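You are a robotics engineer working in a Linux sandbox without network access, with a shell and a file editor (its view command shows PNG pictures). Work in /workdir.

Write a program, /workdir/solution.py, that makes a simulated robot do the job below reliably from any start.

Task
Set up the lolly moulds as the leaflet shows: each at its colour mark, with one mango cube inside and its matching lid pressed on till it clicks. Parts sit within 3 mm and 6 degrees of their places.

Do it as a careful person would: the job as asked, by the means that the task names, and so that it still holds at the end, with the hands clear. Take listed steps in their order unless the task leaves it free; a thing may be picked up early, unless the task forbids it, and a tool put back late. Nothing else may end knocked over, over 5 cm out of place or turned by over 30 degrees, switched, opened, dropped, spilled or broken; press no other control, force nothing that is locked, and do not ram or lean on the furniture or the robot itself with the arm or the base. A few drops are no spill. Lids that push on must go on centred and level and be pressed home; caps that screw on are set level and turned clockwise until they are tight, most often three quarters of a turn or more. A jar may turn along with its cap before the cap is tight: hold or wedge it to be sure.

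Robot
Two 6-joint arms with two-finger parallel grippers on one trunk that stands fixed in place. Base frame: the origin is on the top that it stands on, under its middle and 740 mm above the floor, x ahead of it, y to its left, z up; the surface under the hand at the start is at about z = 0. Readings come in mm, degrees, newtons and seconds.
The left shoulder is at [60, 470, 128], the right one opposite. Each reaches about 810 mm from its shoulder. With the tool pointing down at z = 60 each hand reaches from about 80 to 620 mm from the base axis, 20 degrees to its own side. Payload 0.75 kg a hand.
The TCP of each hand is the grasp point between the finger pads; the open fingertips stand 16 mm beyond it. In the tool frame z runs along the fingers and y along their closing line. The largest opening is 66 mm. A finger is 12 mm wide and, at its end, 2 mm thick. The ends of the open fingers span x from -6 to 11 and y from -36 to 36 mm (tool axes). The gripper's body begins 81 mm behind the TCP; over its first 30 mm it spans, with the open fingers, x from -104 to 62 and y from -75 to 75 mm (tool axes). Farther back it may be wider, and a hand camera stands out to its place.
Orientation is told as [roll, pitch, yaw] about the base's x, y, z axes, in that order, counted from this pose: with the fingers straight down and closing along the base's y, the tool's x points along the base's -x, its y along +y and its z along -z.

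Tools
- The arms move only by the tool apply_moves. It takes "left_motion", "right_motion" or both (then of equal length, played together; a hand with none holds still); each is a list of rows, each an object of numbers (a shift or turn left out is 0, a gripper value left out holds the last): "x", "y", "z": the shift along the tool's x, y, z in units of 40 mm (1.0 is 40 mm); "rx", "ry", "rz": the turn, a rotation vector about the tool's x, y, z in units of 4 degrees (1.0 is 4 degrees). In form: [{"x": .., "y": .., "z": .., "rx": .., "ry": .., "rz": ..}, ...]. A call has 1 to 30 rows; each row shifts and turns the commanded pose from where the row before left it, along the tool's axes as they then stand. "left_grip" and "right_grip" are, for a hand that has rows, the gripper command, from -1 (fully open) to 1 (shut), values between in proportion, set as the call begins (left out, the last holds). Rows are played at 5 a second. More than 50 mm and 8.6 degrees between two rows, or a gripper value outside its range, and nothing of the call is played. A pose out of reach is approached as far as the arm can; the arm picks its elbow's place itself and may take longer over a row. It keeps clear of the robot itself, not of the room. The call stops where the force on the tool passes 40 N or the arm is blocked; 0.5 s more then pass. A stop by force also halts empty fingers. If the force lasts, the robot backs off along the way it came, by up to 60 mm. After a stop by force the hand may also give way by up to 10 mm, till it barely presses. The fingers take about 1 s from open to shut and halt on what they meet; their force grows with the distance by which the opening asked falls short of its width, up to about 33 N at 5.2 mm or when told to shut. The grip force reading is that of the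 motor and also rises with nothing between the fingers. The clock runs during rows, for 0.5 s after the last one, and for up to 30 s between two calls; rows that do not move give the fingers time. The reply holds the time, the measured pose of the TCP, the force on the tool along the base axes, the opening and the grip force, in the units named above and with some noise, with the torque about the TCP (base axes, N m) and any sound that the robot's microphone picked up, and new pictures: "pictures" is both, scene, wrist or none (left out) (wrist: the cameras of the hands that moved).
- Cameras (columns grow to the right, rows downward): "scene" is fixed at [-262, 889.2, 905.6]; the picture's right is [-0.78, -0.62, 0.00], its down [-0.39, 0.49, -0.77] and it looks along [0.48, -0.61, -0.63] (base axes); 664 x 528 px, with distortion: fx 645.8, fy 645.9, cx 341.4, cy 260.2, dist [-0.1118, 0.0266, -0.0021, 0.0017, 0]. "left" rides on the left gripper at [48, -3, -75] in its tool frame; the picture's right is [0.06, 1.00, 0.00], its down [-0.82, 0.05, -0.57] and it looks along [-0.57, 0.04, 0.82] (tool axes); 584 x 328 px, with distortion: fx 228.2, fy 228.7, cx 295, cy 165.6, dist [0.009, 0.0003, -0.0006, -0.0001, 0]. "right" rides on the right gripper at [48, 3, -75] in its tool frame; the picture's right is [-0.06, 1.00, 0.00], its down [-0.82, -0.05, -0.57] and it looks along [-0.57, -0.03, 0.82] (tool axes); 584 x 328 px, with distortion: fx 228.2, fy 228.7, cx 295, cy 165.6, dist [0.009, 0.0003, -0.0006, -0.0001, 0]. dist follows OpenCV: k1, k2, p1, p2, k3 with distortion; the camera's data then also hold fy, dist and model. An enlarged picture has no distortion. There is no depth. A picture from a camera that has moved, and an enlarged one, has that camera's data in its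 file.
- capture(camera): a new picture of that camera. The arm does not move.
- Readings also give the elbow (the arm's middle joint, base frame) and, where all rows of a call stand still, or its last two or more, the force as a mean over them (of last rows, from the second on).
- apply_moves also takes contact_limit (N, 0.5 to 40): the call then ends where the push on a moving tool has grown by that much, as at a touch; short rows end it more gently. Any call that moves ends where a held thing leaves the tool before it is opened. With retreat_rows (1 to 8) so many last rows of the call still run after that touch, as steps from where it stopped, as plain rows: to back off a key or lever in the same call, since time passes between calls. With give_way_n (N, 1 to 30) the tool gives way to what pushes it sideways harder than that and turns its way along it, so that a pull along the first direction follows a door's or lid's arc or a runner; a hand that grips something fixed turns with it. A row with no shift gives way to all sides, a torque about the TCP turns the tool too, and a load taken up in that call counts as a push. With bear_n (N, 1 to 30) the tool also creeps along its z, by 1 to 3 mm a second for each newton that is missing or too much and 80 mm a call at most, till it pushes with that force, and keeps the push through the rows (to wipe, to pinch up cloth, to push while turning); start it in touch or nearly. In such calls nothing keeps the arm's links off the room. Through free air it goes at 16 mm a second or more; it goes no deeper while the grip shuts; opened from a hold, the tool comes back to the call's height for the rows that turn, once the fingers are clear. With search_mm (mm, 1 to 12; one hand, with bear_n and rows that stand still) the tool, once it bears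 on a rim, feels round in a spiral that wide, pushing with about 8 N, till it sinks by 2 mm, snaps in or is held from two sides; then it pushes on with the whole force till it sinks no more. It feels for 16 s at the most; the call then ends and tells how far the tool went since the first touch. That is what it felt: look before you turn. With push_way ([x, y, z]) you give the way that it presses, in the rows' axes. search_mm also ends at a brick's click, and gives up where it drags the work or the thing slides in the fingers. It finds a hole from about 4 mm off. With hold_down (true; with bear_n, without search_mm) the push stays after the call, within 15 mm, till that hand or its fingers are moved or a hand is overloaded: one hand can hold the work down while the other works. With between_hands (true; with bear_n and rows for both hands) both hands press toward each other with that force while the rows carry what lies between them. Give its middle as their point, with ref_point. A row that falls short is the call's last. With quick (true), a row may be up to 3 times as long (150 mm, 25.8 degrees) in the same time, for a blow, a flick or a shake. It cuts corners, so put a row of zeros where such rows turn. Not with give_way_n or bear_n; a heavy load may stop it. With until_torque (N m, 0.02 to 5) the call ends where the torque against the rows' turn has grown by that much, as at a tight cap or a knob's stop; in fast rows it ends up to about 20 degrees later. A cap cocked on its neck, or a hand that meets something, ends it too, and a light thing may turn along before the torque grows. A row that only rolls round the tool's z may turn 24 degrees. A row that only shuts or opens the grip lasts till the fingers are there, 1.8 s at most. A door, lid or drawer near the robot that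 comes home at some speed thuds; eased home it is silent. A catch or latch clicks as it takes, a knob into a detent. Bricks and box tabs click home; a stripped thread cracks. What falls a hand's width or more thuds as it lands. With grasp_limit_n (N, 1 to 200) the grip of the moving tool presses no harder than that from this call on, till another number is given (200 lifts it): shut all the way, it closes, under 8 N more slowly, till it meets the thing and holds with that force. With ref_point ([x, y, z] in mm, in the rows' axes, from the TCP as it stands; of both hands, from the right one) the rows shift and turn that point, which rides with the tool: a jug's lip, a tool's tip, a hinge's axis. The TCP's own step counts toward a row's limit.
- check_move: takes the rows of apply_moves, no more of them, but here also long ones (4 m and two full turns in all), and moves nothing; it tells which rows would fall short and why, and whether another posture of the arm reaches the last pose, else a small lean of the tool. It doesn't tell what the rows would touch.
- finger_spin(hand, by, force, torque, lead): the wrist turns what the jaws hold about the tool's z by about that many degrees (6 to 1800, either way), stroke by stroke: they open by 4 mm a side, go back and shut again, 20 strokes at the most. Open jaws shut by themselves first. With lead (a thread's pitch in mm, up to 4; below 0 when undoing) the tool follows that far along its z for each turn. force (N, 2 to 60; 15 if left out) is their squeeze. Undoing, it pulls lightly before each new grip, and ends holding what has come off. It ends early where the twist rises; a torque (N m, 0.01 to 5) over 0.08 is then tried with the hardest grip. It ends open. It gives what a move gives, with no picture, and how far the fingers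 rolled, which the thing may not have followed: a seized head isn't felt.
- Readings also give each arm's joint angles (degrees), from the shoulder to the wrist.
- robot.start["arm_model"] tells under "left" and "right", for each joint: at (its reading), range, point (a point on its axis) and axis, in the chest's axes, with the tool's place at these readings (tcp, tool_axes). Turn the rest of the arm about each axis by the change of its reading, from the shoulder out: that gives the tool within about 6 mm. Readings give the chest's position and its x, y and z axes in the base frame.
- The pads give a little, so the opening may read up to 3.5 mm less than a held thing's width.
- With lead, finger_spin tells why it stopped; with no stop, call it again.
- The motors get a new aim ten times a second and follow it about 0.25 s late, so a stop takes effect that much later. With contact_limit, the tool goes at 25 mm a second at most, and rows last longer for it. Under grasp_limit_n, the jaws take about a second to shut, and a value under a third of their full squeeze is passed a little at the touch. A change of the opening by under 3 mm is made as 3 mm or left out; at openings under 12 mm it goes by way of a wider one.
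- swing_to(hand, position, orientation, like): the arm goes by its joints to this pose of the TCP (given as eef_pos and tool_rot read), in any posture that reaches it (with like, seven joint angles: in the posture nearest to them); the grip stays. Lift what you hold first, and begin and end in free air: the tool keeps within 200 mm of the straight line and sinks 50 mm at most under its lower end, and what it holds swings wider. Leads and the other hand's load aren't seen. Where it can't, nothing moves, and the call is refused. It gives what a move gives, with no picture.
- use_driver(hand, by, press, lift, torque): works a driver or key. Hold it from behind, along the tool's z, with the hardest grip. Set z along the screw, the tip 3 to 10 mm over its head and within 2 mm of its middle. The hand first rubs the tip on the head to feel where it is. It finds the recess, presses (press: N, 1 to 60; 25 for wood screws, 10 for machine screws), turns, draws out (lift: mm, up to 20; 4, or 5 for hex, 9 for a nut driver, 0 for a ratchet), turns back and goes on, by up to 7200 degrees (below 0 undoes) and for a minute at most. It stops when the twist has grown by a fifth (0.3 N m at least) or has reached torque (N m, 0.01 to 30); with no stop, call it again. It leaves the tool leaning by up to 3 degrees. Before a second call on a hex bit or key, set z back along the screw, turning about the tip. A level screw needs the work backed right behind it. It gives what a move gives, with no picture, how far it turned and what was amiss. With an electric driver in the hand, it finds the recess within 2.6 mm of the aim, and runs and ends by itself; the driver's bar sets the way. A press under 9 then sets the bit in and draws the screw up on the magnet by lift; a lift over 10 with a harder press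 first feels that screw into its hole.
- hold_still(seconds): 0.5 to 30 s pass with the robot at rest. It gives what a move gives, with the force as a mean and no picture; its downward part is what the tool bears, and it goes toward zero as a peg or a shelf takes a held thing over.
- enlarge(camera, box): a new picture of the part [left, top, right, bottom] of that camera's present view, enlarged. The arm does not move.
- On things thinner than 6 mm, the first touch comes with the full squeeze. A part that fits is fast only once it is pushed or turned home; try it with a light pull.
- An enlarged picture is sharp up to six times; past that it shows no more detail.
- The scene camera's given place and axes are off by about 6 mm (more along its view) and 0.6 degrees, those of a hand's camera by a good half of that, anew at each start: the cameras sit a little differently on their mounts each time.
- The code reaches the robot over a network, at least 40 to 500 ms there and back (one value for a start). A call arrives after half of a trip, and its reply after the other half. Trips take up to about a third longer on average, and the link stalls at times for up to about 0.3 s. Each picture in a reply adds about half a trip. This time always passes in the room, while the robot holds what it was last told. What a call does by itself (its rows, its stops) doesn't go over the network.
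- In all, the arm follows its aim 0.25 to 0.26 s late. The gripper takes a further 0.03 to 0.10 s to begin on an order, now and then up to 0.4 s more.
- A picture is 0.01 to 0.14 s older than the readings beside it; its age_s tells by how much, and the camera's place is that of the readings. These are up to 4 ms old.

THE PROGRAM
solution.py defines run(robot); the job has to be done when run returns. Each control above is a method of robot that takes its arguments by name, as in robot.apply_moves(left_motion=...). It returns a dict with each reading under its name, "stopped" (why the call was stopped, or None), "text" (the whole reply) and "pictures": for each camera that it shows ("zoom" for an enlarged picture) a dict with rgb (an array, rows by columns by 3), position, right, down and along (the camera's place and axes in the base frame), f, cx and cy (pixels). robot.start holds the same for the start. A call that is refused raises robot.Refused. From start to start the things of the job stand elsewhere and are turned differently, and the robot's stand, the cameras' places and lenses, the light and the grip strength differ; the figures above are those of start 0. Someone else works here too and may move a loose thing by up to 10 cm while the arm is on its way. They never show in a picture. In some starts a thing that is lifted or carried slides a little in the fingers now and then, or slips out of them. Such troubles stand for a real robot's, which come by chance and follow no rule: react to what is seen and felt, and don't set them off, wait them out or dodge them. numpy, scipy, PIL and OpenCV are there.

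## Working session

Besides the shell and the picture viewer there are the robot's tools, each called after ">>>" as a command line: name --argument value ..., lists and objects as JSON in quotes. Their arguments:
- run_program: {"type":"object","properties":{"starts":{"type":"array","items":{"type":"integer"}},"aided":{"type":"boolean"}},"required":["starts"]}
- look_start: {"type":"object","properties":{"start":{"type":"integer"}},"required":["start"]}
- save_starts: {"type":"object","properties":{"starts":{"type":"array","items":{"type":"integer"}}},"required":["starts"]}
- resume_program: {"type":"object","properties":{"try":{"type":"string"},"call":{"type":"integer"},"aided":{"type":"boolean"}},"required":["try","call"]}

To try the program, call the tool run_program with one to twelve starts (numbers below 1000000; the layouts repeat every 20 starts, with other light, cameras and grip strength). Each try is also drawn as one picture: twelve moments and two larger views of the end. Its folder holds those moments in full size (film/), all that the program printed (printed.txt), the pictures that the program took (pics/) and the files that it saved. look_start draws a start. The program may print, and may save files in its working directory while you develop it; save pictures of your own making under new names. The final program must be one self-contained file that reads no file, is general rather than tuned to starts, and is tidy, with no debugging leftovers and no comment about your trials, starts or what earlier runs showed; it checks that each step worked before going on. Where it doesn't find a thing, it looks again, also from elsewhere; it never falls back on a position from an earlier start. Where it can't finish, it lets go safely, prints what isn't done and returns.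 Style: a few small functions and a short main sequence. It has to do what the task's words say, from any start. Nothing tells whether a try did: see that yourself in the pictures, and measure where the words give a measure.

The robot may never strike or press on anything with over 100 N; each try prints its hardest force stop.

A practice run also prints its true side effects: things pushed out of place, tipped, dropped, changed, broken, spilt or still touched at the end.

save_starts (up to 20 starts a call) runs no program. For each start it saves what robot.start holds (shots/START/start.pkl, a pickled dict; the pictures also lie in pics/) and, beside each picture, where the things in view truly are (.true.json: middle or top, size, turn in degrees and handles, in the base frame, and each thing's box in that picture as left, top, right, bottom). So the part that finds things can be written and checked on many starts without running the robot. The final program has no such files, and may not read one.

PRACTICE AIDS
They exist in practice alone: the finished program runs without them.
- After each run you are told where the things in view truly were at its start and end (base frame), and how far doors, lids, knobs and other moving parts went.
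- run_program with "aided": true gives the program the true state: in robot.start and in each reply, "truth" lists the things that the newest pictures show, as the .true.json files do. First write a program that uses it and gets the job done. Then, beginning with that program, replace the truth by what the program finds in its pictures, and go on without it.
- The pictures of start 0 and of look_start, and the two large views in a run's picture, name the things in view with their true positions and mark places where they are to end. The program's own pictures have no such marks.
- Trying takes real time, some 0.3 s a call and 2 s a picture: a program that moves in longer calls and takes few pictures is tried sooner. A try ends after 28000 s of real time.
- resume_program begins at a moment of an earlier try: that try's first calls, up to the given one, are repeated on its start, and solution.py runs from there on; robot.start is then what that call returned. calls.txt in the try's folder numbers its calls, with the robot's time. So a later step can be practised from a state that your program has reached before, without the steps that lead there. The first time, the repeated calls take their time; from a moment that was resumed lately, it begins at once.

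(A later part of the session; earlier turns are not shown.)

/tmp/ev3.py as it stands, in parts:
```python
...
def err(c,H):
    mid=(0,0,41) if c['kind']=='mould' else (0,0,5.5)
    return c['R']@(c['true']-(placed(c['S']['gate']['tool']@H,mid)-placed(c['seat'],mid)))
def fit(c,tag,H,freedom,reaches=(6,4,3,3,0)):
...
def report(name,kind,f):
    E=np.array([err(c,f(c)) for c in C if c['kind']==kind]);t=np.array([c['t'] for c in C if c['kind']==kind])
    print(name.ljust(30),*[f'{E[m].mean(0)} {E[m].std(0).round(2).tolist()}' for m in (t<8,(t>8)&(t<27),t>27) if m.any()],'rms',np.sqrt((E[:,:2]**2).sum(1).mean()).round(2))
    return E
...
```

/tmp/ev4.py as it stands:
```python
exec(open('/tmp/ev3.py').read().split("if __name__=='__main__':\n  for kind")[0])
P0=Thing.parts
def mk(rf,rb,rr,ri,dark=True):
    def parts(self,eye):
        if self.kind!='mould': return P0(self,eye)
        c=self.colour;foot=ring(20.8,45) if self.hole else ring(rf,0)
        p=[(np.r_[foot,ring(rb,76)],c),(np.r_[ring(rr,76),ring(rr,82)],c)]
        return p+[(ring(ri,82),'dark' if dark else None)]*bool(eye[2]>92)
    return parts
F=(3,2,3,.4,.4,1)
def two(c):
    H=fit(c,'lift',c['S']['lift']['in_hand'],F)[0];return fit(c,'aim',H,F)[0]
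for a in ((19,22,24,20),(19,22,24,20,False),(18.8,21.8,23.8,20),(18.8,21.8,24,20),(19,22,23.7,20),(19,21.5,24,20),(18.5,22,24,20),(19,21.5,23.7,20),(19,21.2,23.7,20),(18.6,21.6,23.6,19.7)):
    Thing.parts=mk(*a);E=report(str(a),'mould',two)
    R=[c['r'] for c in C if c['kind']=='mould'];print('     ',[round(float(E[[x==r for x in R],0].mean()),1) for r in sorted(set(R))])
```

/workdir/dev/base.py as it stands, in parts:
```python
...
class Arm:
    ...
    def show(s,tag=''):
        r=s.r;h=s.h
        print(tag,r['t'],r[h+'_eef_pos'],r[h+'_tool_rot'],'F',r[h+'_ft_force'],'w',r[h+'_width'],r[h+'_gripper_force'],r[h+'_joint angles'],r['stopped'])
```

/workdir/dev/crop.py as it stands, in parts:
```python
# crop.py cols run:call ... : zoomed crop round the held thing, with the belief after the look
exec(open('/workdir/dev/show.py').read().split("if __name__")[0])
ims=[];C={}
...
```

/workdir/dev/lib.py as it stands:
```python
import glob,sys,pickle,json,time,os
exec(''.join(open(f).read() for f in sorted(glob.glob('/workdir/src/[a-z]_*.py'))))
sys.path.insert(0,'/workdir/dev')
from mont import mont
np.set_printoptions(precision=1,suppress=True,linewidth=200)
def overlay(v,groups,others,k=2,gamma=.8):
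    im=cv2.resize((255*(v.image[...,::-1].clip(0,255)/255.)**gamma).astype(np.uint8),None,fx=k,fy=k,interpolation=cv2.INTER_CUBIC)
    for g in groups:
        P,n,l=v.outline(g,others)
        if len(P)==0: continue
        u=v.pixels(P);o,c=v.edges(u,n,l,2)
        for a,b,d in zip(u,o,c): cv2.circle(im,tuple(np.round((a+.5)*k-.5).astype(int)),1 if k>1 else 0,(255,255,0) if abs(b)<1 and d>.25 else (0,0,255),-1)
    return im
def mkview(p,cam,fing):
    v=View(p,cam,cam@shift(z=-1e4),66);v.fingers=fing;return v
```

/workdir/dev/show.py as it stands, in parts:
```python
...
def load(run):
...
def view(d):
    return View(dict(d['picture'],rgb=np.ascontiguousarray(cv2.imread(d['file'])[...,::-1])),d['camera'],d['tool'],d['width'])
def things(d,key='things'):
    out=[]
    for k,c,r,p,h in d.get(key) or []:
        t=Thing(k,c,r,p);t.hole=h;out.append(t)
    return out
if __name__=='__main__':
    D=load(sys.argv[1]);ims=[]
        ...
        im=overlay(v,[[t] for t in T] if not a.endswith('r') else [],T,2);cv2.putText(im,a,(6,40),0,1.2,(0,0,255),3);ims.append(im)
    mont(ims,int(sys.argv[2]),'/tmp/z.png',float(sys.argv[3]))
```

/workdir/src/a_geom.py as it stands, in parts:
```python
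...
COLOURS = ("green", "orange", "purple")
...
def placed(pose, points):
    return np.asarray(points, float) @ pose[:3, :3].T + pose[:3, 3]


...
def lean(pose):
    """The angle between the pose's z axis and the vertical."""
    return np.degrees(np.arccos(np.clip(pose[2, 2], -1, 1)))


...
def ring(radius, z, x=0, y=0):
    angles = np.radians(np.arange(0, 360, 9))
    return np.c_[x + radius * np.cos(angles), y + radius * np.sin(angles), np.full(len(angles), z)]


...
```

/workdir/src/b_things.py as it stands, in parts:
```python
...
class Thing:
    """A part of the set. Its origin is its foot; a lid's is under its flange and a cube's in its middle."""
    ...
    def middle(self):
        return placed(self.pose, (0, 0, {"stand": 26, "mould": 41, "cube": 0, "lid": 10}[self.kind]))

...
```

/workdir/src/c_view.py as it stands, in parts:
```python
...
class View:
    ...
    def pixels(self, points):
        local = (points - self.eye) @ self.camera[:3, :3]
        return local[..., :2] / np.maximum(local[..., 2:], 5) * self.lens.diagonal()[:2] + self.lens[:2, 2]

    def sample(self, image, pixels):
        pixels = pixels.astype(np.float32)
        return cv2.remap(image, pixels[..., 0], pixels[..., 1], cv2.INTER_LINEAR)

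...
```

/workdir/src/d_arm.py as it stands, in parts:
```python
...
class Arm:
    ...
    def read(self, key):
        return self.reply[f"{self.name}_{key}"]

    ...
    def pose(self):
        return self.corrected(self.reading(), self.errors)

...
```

```bash
cd /workdir; cat > /tmp/ev5.py <<'E'
exec(open('/tmp/ev4.py').read().split("for a in ((19")[0])
Thing.parts=mk(18.5,21.6,23.6,19.7)
E=report('two','mould',two)
F=(3,2,3,.4,3,1);E2=report('swing','mould',two)
for c,e,e2 in zip([c for c in C if c['kind']=='mould'],E,E2):
    if norm(e[:2])>1.2 or c['tilt']>1 or norm(e2[:2])>1.2:
        g=c['S']['gate']['tool'];H=two(c);H0=c['S']['lift']['in_hand']
        print(c['r'][4:],f"t{c['t']:.0f}",e,e2,'tilt',c['tilt'],'est',lean(g@H).round(1),'grasp',lean(g@H0).round(1),[ (err(c,fit(c,t,H,F)[0]),round(fit(c,t,H,F)[1],2)) for t in('lift','p-12')],c['S']['aim']['call'])
for c in C:
    if c['kind']=='lid':
        g=c['S']['gate']['tool'];H0=c['S']['lift']['in_hand']
        print(c['r'][4:],f"t{c['t']:.0f}",'tilt',c['tilt'],'grasp',lean(g@H0).round(1),*[(err(c,H),round(float(lean(g@H)),1),round(float(s),2)) for t in('lift','aim') for H,s in [fit(c,t,H0,(3,2,3,.4,.4,1)),fit(c,t,H0,(10,2,10,1,10,3),(16,10,6,4,3,0))]])
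E
python3 /tmp/ev5.py | sed 's/np.float64//g; s/array//g'
```

```text
two                            [ 0.2  0.2 -0.4] [0.96, 0.49, 1.15] [-0.  -0.2 -0.1] [0.71, 0.56, 0.98] [-0.2 -0.3 -0.1] [0.96, 0.6, 0.6] rms 1.03
swing                          [ 0.2  0.2 -0.4] [0.96, 0.49, 1.15] [ 0.2 -0.2 -0.1] [0.89, 0.55, 1.06] [-0.2 -0.3 -0.1] [0.94, 0.6, 0.64] rms 1.1
start1 t24 [ 0.1 -0.6 -0.1] [ 1.3 -0.5 -0.5] tilt 0 est 0.5 grasp 0.2 [(([ 0.3, -0.6, -0.2]), (0.98)), (([ 0. , -0.7, -0. ]), (1.0))] 70
start1 t15 [ 0.7 -1.   1.5] [ 1.1 -0.9  1.3] tilt 1 est 1.1 grasp 0.8 [(([ 1.2, -0.8,  0.9]), (0.97)), (([ 1.1, -0.8,  1.1]), (0.94))] 108
start1 t0 [-1.8  1.   2.5] [-1.8  1.   2.5] tilt 1 est 0.6 grasp 0.5 [(([-1.9,  1.1,  2.4]), (0.98)), (([-0.5,  0.5, -0.7]), (0.99))] 221
start12 t15 [ 0.2 -0.3 -1.9] [ 1.3 -0.3 -2.4] tilt 1 est 1.3 grasp 0.4 [(([ 1.9, -0.4, -2.9]), (0.97)), (([ 1.2, -0.3, -2.7]), (1.0))] 155
start12 t12 [ 1.  -0.8  0.7] [ 1.  -0.8  0.7] tilt 0 est 0.6 grasp 0.1 [(([ 1.2, -0.4,  0.6]), (0.9)), (([ 1.2, -0.6,  0.4]), (1.0))] 191
start15 t34 [ 1.1 -0.  -0.4] [ 1.2 -0.  -0.4] tilt 0 est 0.5 grasp 0.2 [(([ 0.2, -0. , -0.2]), (0.96)), (([ 0.7, -0.1, -0.4]), (0.99))] 108
start15 t24 [ 1.3 -0.5  1.1] [ 1.3 -0.5  1.1] tilt 3 est 0.2 grasp 0.6 [(([ 1.4, -0.4,  1. ]), (0.97)), (([-0.6, -0.3, -0.2]), (1.0))] 146
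start16 t49 [-1.4  0.2 -0. ] [-1.4  0.2  0.1] tilt 0 est 0.6 grasp 0.5 [(([-0.7,  0.3, -0.4]), (0.98)), (([-0.4,  0.4,  0.2]), (1.0))] 106
start16 t15 [ 1.1 -0.2 -1.3] [ 2.  -0.2 -1.7] tilt 0 est 1.2 grasp 0.5 [(([ 2.2, -0.1, -1.9]), (0.99)), (([ 2. , -0.3, -1.7]), (0.95))] 261
start6 t41 [-1.1 -0.4  0.3] [-1.3 -0.4  0.3] tilt 0 est 0.4 grasp 2.3 [(([-0.8, -0.9,  1. ]), (0.93)), (([-0.7, -0.5, -0.1]), (0.99))] 79
start6 t34 [ 1.8 -0.6 -1.3] [ 1.6 -0.6 -1.3] tilt 1 est 0.4 grasp 0.5 [(([ 2.3, -0.7, -1.3]), (0.99)), (([ 2. , -0.6, -1.2]), (0.86))] 156
start6 t24 [-1.5  0.2  2. ] [-1.5  0.2  2. ] tilt 2 est 0.5 grasp 0.4 [(([-1.5,  0.1,  2.1]), (1.0)), (([-1.5,  0. ,  2.1]), (0.96))] 237
start8 t1 [ 1.7  0.5 -1.1] [ 1.7  0.4 -1.1] tilt 1 est 0.9 grasp 0.9 [(([0.3, 1. , 0.2]), (0.92)), (([ 0.8,  0.6, -0.6]), (0.99))] 186
start9 t49 [ 0.3 -1.8  1.1] [ 0.3 -1.8  1.3] tilt 3 est 1.9 grasp 1.4 [(([ 0.3, -1.8,  0.4]), (0.82)), (([ 0. , -1.5,  0.7]), (1.0))] 70
start9 t24 [-1.3  0.1 -0.3] [-1.3  0.1 -0.3] tilt 0 est 0.3 grasp 0.1 [(([-1.2,  0.2, -0.4]), (0.96)), (([-1.3,  0.2, -0.3]), (0.96))] 189
start8 t24 tilt 0 grasp 0.1 (([-1. , -0.9, -0.7]), 0.3, 0.98) (([-0.7, -0.9, -0.6]), 3.1, 0.99) (([-2.5, -0.4, -1.6]), 0.1, 0.2) (([-4.1, -0.3, -1.7]), 9.3, 0.22)
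start8 t12 tilt 0 grasp 0.4 (([-0.1, -0.5, -0.1]), 0.4, 0.94) (([-0. , -0.6,  0.2]), 2.6, 0.95) (([-0.1, -0.6, -0.3]), 0.4, 0.72) (([-0.1, -0.7,  0. ]), 1.9, 0.74)
start8 t1 tilt 0 grasp 0.5 (([-0.4,  0.6, -0.2]), 0.5, 0.9) (([-0.2,  0.6, -1.3]), 1.9, 0.85) (([-0. ,  0.6, -0. ]), 0.5, 0.83) (([-0.2,  0.6, -0.8]), 1.4, 0.88)
start9 t15 tilt 1 grasp 0.6 (([-0.2, -0.6, -0. ]), 0.6, 0.97) (([-0.1, -0.6,  0.7]), 0.7, 0.99) (([-0.2, -0.6,  0.5]), 0.5, 0.96) (([-0.1, -0.6,  1. ]), 0.5, 0.96)
start9 t6 tilt 5 grasp 5.1 (([ 0.3, -0.2, -1.2]), 5.0, 0.94) (([ 0.3, -0.3, -1.8]), 3.7, 0.93) (([ 0.5, -0.3, -1.1]), 5.1, 0.76) (([-0.1, -0.4, -2.4]), 1.6, 0.9)
```

```bash
cd /workdir; cat > /tmp/top.py <<'E'
exec(open('/workdir/dev/show.py').read().split("if __name__")[0])
import re
def tops(r):
    D=load(r);L=open(f'/workdir/runs/{r}/log.txt').read()
    for c,k,x,y,z in re.findall(r'\[(\d+)\] check \(\w+ \w(mould|cube|lid)@\[ *(-?\d+)\. +(-?\d+)\. +(-?\d+)\.\]',L):
        d=[v for v in D['views'] if v['call']==int(c)][0]
        T=things(d);m=min([t for t in T if t.kind=='mould' and t.hole],key=lambda t:norm(t.middle()[:2]-(int(x),int(y))))
        yield k,d,m,T
def patch(v,m,half=18,n=48,z=21):
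    g=np.linspace(-half,half,n);P=np.stack([*np.meshgrid(g,g),np.full((n,n),z)],-1)
    return v.sample(v.image,v.pixels(P@m.pose[:3,:3].T+m.pose[:3,3]))
if __name__=='__main__':
  rows=[];P=[]
  for r in sorted(os.path.basename(x) for x in glob.glob('/workdir/runs/013*')+glob.glob('/workdir/runs/012_start[36]')):
    got={'mould':[],'cube':[]}
    for k,d,m,T in tops(r):
        if k=='lid': continue
        v=view(d);p=patch(v,m);got[k].append(p);P.append((r,k,m.colour,d,m.pose,m.hole))
    if len(got['cube'])<6: continue
    rows.append(np.hstack([cv2.resize((255*(p.clip(0)/255)**.55).astype(np.uint8)[...,::-1],(104,104),interpolation=cv2.INTER_CUBIC) for p in got['mould'][:6]+got['cube'][:6]]))
  cv2.imwrite('/tmp/z.png',np.vstack(rows));pickle.dump(P,open('/tmp/P.pkl','wb'))
E
python3 /tmp/top.py
```

```text
(no output)
```

View /tmp/z.png

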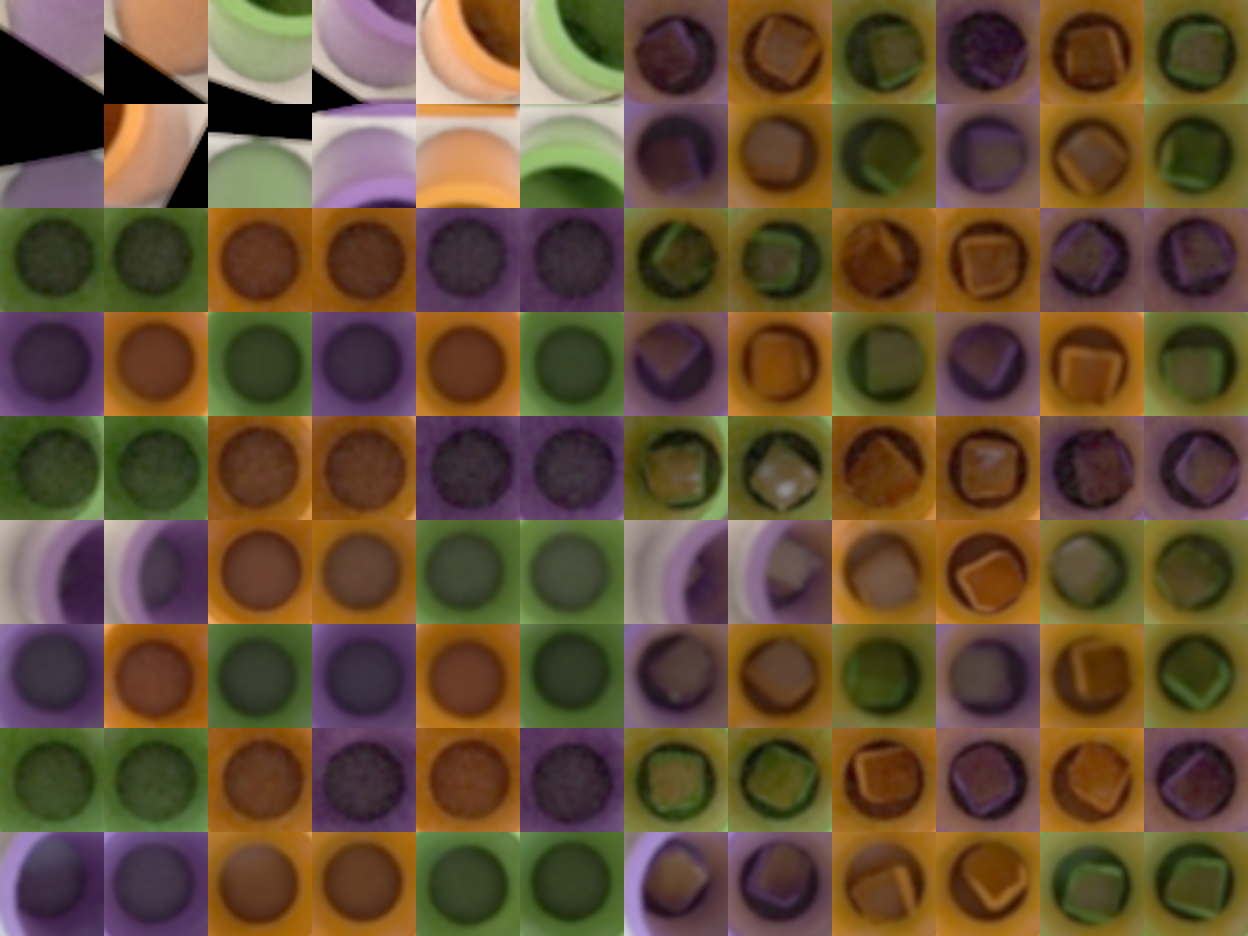

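```bash
cd /workdir; cat > /tmp/top2.py <<'E'
exec(open('/tmp/top.py').read().split("if __name__=='__main__':\n  rows")[0])
import collections
np.set_printoptions(precision=2)
P=pickle.load(open('/tmp/P.pkl','rb'));F=collections.defaultdict(list)
for r,k,c,d,pose,hole in P:
    off=norm(d['camera'][:2,3]-pose[:2,3])
    if off>40: continue
    v=view(d);S=lambda pts:v.sample(v.image,v.pixels(placed(pose,pts))[None])[0]
    wall=np.median(np.concatenate([S(ring(17,z)) for z in(20,27,34,41)]),0);rim=np.median(S(ring(21.7,82)),0)
    up=np.median(np.concatenate([S(ring(19,z)) for z in(66,72)]),0)
    B=np.array([S(ring(x,21)).sum(1) for x in(4,6,8,10)]);
    f=np.abs(np.fft.rfft(B/B.mean(),axis=1))/20
    ch=lambda a:a/a.sum()
    lw=np.log(wall+4)-np.log(rim+4);lw-=lw.mean()
    y={'green':lw[0]-lw[1],'purple':lw[0]-lw[2],'orange':lw[1]-lw[0]}[c]
    F[c,k].append((y,np.sqrt((f[:,2:6]**2).sum(1)).mean(),off,*ch(wall)))
for k in sorted(F):
    a=np.array(F[k]);print(k);print('  y',np.sort(a[:,0]));print('  t',np.sort(a[:,1]));print('  ch',a[:,3:].mean(0),a[:,3:].std(0),a[:,2].max())
E
python3 /tmp/top2.py
```

```text
('green', 'cube')
  y [0.44 0.46 0.49 0.51 0.51 0.52 0.52 0.53 0.54 0.57 0.58 0.58 0.59 0.59 0.6  0.61 0.61 0.61]
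  t [0.11 0.11 0.12 0.14 0.14 0.15 0.15 0.16 0.17 0.18 0.19 0.19 0.2  0.21 0.25 0.28 0.33 0.37]
  ch [0.51 0.42 0.06] [0.02 0.01 0.01] 27.08017084245459
('green', 'mould')
  y [-0.14 -0.14 -0.13 -0.12 -0.11 -0.11 -0.09 -0.09 -0.09 -0.08 -0.07 -0.07 -0.07 -0.06]
  t [0.02 0.02 0.02 0.02 0.02 0.03 0.04 0.04 0.06 0.07 0.09 0.1  0.11 0.13]
  ch [0.33 0.56 0.12] [0.01 0.01 0.02] 26.41179208772736
('orange', 'cube')
  y [-0.18 -0.18 -0.18 -0.14 -0.11 -0.09 -0.08 -0.06 -0.06 -0.04 -0.04 -0.04 -0.03 -0.01 -0.01  0.02  0.03  0.03]
  t [0.08 0.08 0.09 0.1  0.14 0.17 0.17 0.18 0.2  0.22 0.22 0.26 0.26 0.29 0.29 0.3  0.34 0.36]
  ch [0.66 0.32 0.02] [0.01 0.01 0.  ] 19.04316556298429
('orange', 'mould')
  y [-0.31 -0.3  -0.29 -0.29 -0.27 -0.25 -0.24 -0.24 -0.23 -0.23 -0.2  -0.2  -0.19 -0.11]
  t [0.02 0.02 0.02 0.03 0.03 0.03 0.03 0.05 0.06 0.06 0.06 0.06 0.07 0.08]
  ch [0.7  0.28 0.01] [0.01 0.01 0.  ] 10.848897076630415
('purple', 'cube')
  y [0.52 0.59 0.63 0.66 0.69 0.69 0.7  0.75 0.77 0.77 0.78 0.79 0.81 0.83 0.84]
  t [0.11 0.11 0.12 0.12 0.14 0.2  0.2  0.21 0.21 0.25 0.25 0.26 0.28 0.3  0.31]
  ch [0.48 0.26 0.26] [0.02 0.01 0.03] 17.16970895555986
('purple', 'mould')
  y [-0.04 -0.01 -0.01 -0.01 -0.    0.    0.03  0.04  0.05  0.08  0.08  0.1 ]
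  t [0.01 0.02 0.03 0.03 0.04 0.07 0.07 0.08 0.08 0.08 0.09 0.15]
  ch [0.38 0.17 0.45] [0.02 0.01 0.02] 39.37741264237105
```

```bash
cd /workdir; cat > /tmp/top3.py <<'E'
exec(open('/tmp/top.py').read().split("if __name__=='__main__':\n  rows")[0])
import collections
np.set_printoptions(precision=2)
P=pickle.load(open('/tmp/P.pkl','rb'));F={}
for r,k,c,d,pose,hole in P:
    off=norm(d['camera'][:2,3]-pose[:2,3])
    v=view(d);S=lambda pts:v.sample(v.image,v.pixels(placed(pose,pts))[None])[0]
    wall=np.median(np.concatenate([S(ring(17,z)) for z in(20,27,34,41)]),0);rim=np.median(S(ring(21.7,82)),0)
    B=np.array([S(ring(x,21)).sum(1) for x in(4,6,8,10)]);f=np.abs(np.fft.rfft(B/B.mean(),axis=1))/20
    F[r,k,hole]=(wall/wall.sum(),rim/rim.sum(),np.sqrt((f[:,2:6]**2).sum(1)).mean(),off,d['arm'],np.log(wall[1]/wall[0]),np.log(rim[1]/rim[0]))
for c in COLOURS:
    A=[];B=[]
    for (r,k,h),e in F.items():
        if k!='mould' or h[2]!=c or r<'013': continue
        f=F.get((r,'cube',h));o=F.get((r,'mould',(h[0],-h[1],c)))
        g=lambda a,b:(norm(a[0]-b[0]),a[5]-b[5],a[5]-a[6]-b[5]+b[6],a[2]-b[2],max(a[3],b[3]),a[4]!=b[4])
        if f: A.append(g(f,e))
        if o: B.append(g(o,e))
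    for n,X in(('filled',A),('empty',B)):
        X=np.array(X);print(c,n);print(X.T.round(3 ))
E
python3 /tmp/top3.py
```

```text
green filled
[[ 0.27  0.26  0.23  0.2   0.19  0.21  0.22  0.23  0.25  0.25  0.24  0.24  0.22  0.24]
 [-0.82 -0.78 -0.69 -0.64 -0.61 -0.66 -0.68 -0.68 -0.75 -0.77 -0.73 -0.74 -0.68 -0.74]
 [-0.84 -0.79 -0.69 -0.64 -0.58 -0.66 -0.69 -0.67 -0.68 -0.75 -0.72 -0.74 -0.72 -0.74]
 [ 0.22  0.13  0.12  0.16  0.13  0.23  0.13  0.13  0.1   0.22  0.04  0.01  0.15  0.13]
 [ 8.34  8.22  2.26  3.18 27.08  9.25  6.06  6.55  5.84  4.05  7.37  4.46  4.35  1.9 ]
 [ 0.    0.    0.    0.    0.    0.    0.    0.    0.    0.    0.    0.    0.    0.  ]]
green empty
[[ 0.01  0.01  0.01  0.01  0.01  0.01  0.02  0.02  0.01  0.01  0.    0.    0.02  0.02]
 [-0.02  0.02 -0.01  0.01  0.02 -0.02 -0.01  0.01 -0.01  0.01  0.01 -0.01  0.06 -0.06]
 [-0.01  0.01 -0.    0.    0.02 -0.02 -0.04  0.04  0.02 -0.02 -0.    0.    0.   -0.  ]
 [-0.02  0.02 -0.    0.    0.07 -0.07 -0.01  0.01  0.01 -0.01  0.03 -0.03 -0.    0.  ]
 [ 8.22  8.22  2.26  2.26 26.41 26.41  6.55  6.55  4.05  4.05  3.75  3.75  4.35  4.35]
 [ 0.    0.    0.    0.    0.    0.    0.    0.    0.    0.    0.    0.    0.    0.  ]]
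orange filled
[[ 0.06  0.06  0.04  0.03  0.05  0.04  0.09  0.01  0.09  0.08  0.04  0.06  0.04  0.05]
 [ 0.19  0.19  0.12  0.11  0.17  0.15  0.27  0.02  0.32  0.26  0.14  0.19  0.12  0.16]
 [ 0.2   0.21  0.13  0.11  0.18  0.15  0.31 -0.07  0.3   0.33  0.15  0.18  0.13  0.16]
 [ 0.25  0.14  0.07  0.32  0.11  0.16  0.08  0.26  0.04  0.27  0.15  0.11  0.18  0.33]
 [ 4.85  4.35  5.42  4.6  10.25 10.85 19.04  5.1  10.57  7.05  4.49  4.71  3.63  1.25]
 [ 0.    0.    0.    0.    0.    0.    1.    1.    1.    0.    0.    0.    0.    0.  ]]
orange empty
[[ 0.01  0.01  0.    0.    0.01  0.01  0.03  0.03  0.04  0.04  0.01  0.01  0.01  0.01]
 [-0.03  0.03 -0.    0.   -0.04  0.04  0.1  -0.1   0.13 -0.13 -0.04  0.04 -0.02  0.02]
 [-0.01  0.01  0.02 -0.02 -0.06  0.06  0.16 -0.16  0.03 -0.03 -0.04  0.04 -0.01  0.01]
 [ 0.01 -0.01 -0.01  0.01 -0.01  0.01  0.02 -0.02 -0.01  0.01 -0.01  0.01 -0.06  0.06]
 [ 3.54  3.54  5.42  5.42 10.85 10.85  5.11  5.11 10.57 10.57  4.71  4.71  3.63  3.63]
 [ 0.    0.    0.    0.    0.    0.    1.    1.    1.    1.    0.    0.    0.    0.  ]]
purple filled
[[ 0.25  0.24  0.19  0.21  0.23  0.2   0.03  0.09  0.17  0.22  0.27  0.23  0.17  0.23]
 [ 0.19  0.23  0.13  0.16  0.23  0.17  0.1   0.09  0.1   0.14  0.12  0.15  0.15  0.18]
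 [ 0.21  0.22  0.13  0.17  0.24  0.17  0.07  0.08  0.1   0.15  0.14  0.14  0.15  0.2 ]
 [ 0.13  0.17  0.24  0.23  0.12  0.12 -0.   -0.01  0.09  0.1   0.05  0.23 -0.    0.09]
 [ 5.85  5.56  2.83  1.73  9.76  8.79 83.12 61.15 17.24  5.78  2.69  5.16 40.56 11.71]
 [ 0.    0.    0.    0.    0.    0.    0.    0.    0.    0.    0.    0.    0.    0.  ]]
purple empty
[[ 0.01  0.01  0.01  0.01  0.01  0.01  0.1   0.1   0.02  0.02  0.01  0.01  0.01  0.01]
 [-0.09  0.09  0.05 -0.05  0.07 -0.07 -0.25  0.25 -0.08  0.08 -0.06  0.06 -0.04  0.04]
 [-0.07  0.07  0.01 -0.01  0.03 -0.03 -0.27  0.27 -0.05  0.05 -0.05  0.05  0.04 -0.04]
 [ 0.01 -0.01 -0.01  0.01 -0.01  0.01  0.06 -0.06 -0.01  0.01  0.01 -0.01 -0.12  0.12]
 [ 4.4   4.4   2.22  2.22  8.79  8.79 82.28 82.28 17.24 17.24  5.16  5.16 39.38 39.38]
 [ 0.    0.    0.    0.    0.    0.    0.    0.    0.    0.    0.    0.    0.    0.  ]]
```

```bash
cd /workdir; python3 - <<'E'
import re,glob,numpy as np
np.set_printoptions(precision=2,suppress=True,linewidth=200)
for k in('mould','lid'):
    A=[]
    for f in sorted(glob.glob('runs/013*/log.txt')):
        for m in re.finditer(r'check \(\w+ \w'+k+r'@.*-> \(([\d.]+) \(([\d.]+) ([\d.]+)\) \[(.*?)\]',open(f).read()):
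            A.append([float(x) for x in m.groups()[:3]]+[float(x) for x in m.group(4).split()])
    A=np.array(A);print(k,len(A));print(np.percentile(A,[0,5,25,50,75,95,100],axis=0))
E
grep -h "check (\w* \wlid" runs/013_start{1,12,8}/log.txt | cut -c1-150
```

```text
mould 42
[[ 0.92  0.64  1.02 -1.   -1.8  -3.4   0.    0.   -4.1 ]
 [ 0.98  0.7   1.03 -0.68 -0.7  -2.4   0.    0.   -2.6 ]
 [ 0.99  0.8   1.03 -0.1  -0.2  -1.77  0.    0.   -0.67]
 [ 1.    0.88  1.03 -0.1  -0.   -0.9  -0.    0.    0.65]
 [ 1.    0.95  1.03  0.3   0.4  -0.62  0.    0.    1.55]
 [ 1.    0.99  1.03  0.69  0.6  -0.11  0.    0.    3.77]
 [ 1.    1.    1.04  1.6   1.1   0.2   0.    0.1   8.8 ]]
lid 32
[[ 0.78  0.86  1.02 -1.6  -0.8  -2.7  -0.4  -0.1  -6.6 ]
 [ 0.83  0.88  1.02 -1.08 -0.7  -2.17 -0.24 -0.1  -4.47]
 [ 0.87  0.93  1.03 -0.1  -0.43 -1.42 -0.1   0.   -3.28]
 [ 0.89  0.94  1.03  0.1  -0.15 -0.7  -0.    0.   -1.3 ]
 [ 0.91  0.97  1.03  0.43  0.2  -0.4   0.1   0.1   1.25]
 [ 0.93  0.99  1.03  0.89  0.44  0.19  0.1   0.1   4.15]
 [ 0.95  1.    1.03  1.1   0.6   0.5   0.2   0.1   5.3 ]]
[539] check (right glid@[427.  13.  94.]) -> (0.78 (0.9114295 1.03) [ 0.1 -0.7 -1.4 -0.1 -0.   3.2])
[578] check (right olid@[361.  35.  93.]) -> (0.87 (0.9602576 1.03) [ 0.1 -0.6 -0.4 -0.1 -0.  -3.5])
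[618] check (right plid@[294.  57.  93.]) -> (0.89 (0.9742033 1.03) [-0.   0.6 -1.8 -0.2 -0.1 -0.9])
[654] check (right glid@[404. -54.  93.]) -> (0.87 (0.9219329 1.03) [ 0.2 -0.4 -1.1 -0.2 -0.  -2.9])
[691] check (right olid@[339. -32.  93.]) -> (0.86 (0.9662 1.02) [-0.2 -0.2 -0.2 -0.1 -0.1 -1.3])
[727] check (right plid@[272.  -9.  93.]) -> (0.90 (0.97102964 1.03) [ 0.6 -0.4 -1.7 -0.4 -0.1 -1.6])
[591] check (right plid@[442.  60.  94.]) -> (0.82 (0.9776808 1.03) [ 1.   0.5 -0.8  0.1  0.  -6.6])
[497] check (right plid@[417. 110.  93.]) -> (0.92 (0.95422596 1.03) [ 0.8 -0.8 -1.9  0.1  0.1  5.3])
[538] check (right plid@[347. 121.  94.]) -> (0.87 (0.9665401 1.02) [ 0.8 -0.3 -2.7  0.1 -0.  -4.2])
[580] check (right olid@[405.  41.  93.]) -> (0.92 (0.9444704 1.03) [ 0.5 -0.2 -1.8  0.  -0.  -3.2])
[623] check (right olid@[335.  51.  93.]) -> (0.83 (0.9411756 1.03) [-0.7  0.2 -1.5  0.1  0.1  1.6])
[661] check (right glid@[393. -29.  92.]) -> (0.91 (0.93267775 1.03) [-0.1  0.3 -1.4  0.2  0.1  1.6])
[698] check (right glid@[324. -18.  93.]) -> (0.85 (0.9139132 1.02) [-0.4  0.3 -1.6  0.1  0.1  5.2])
```

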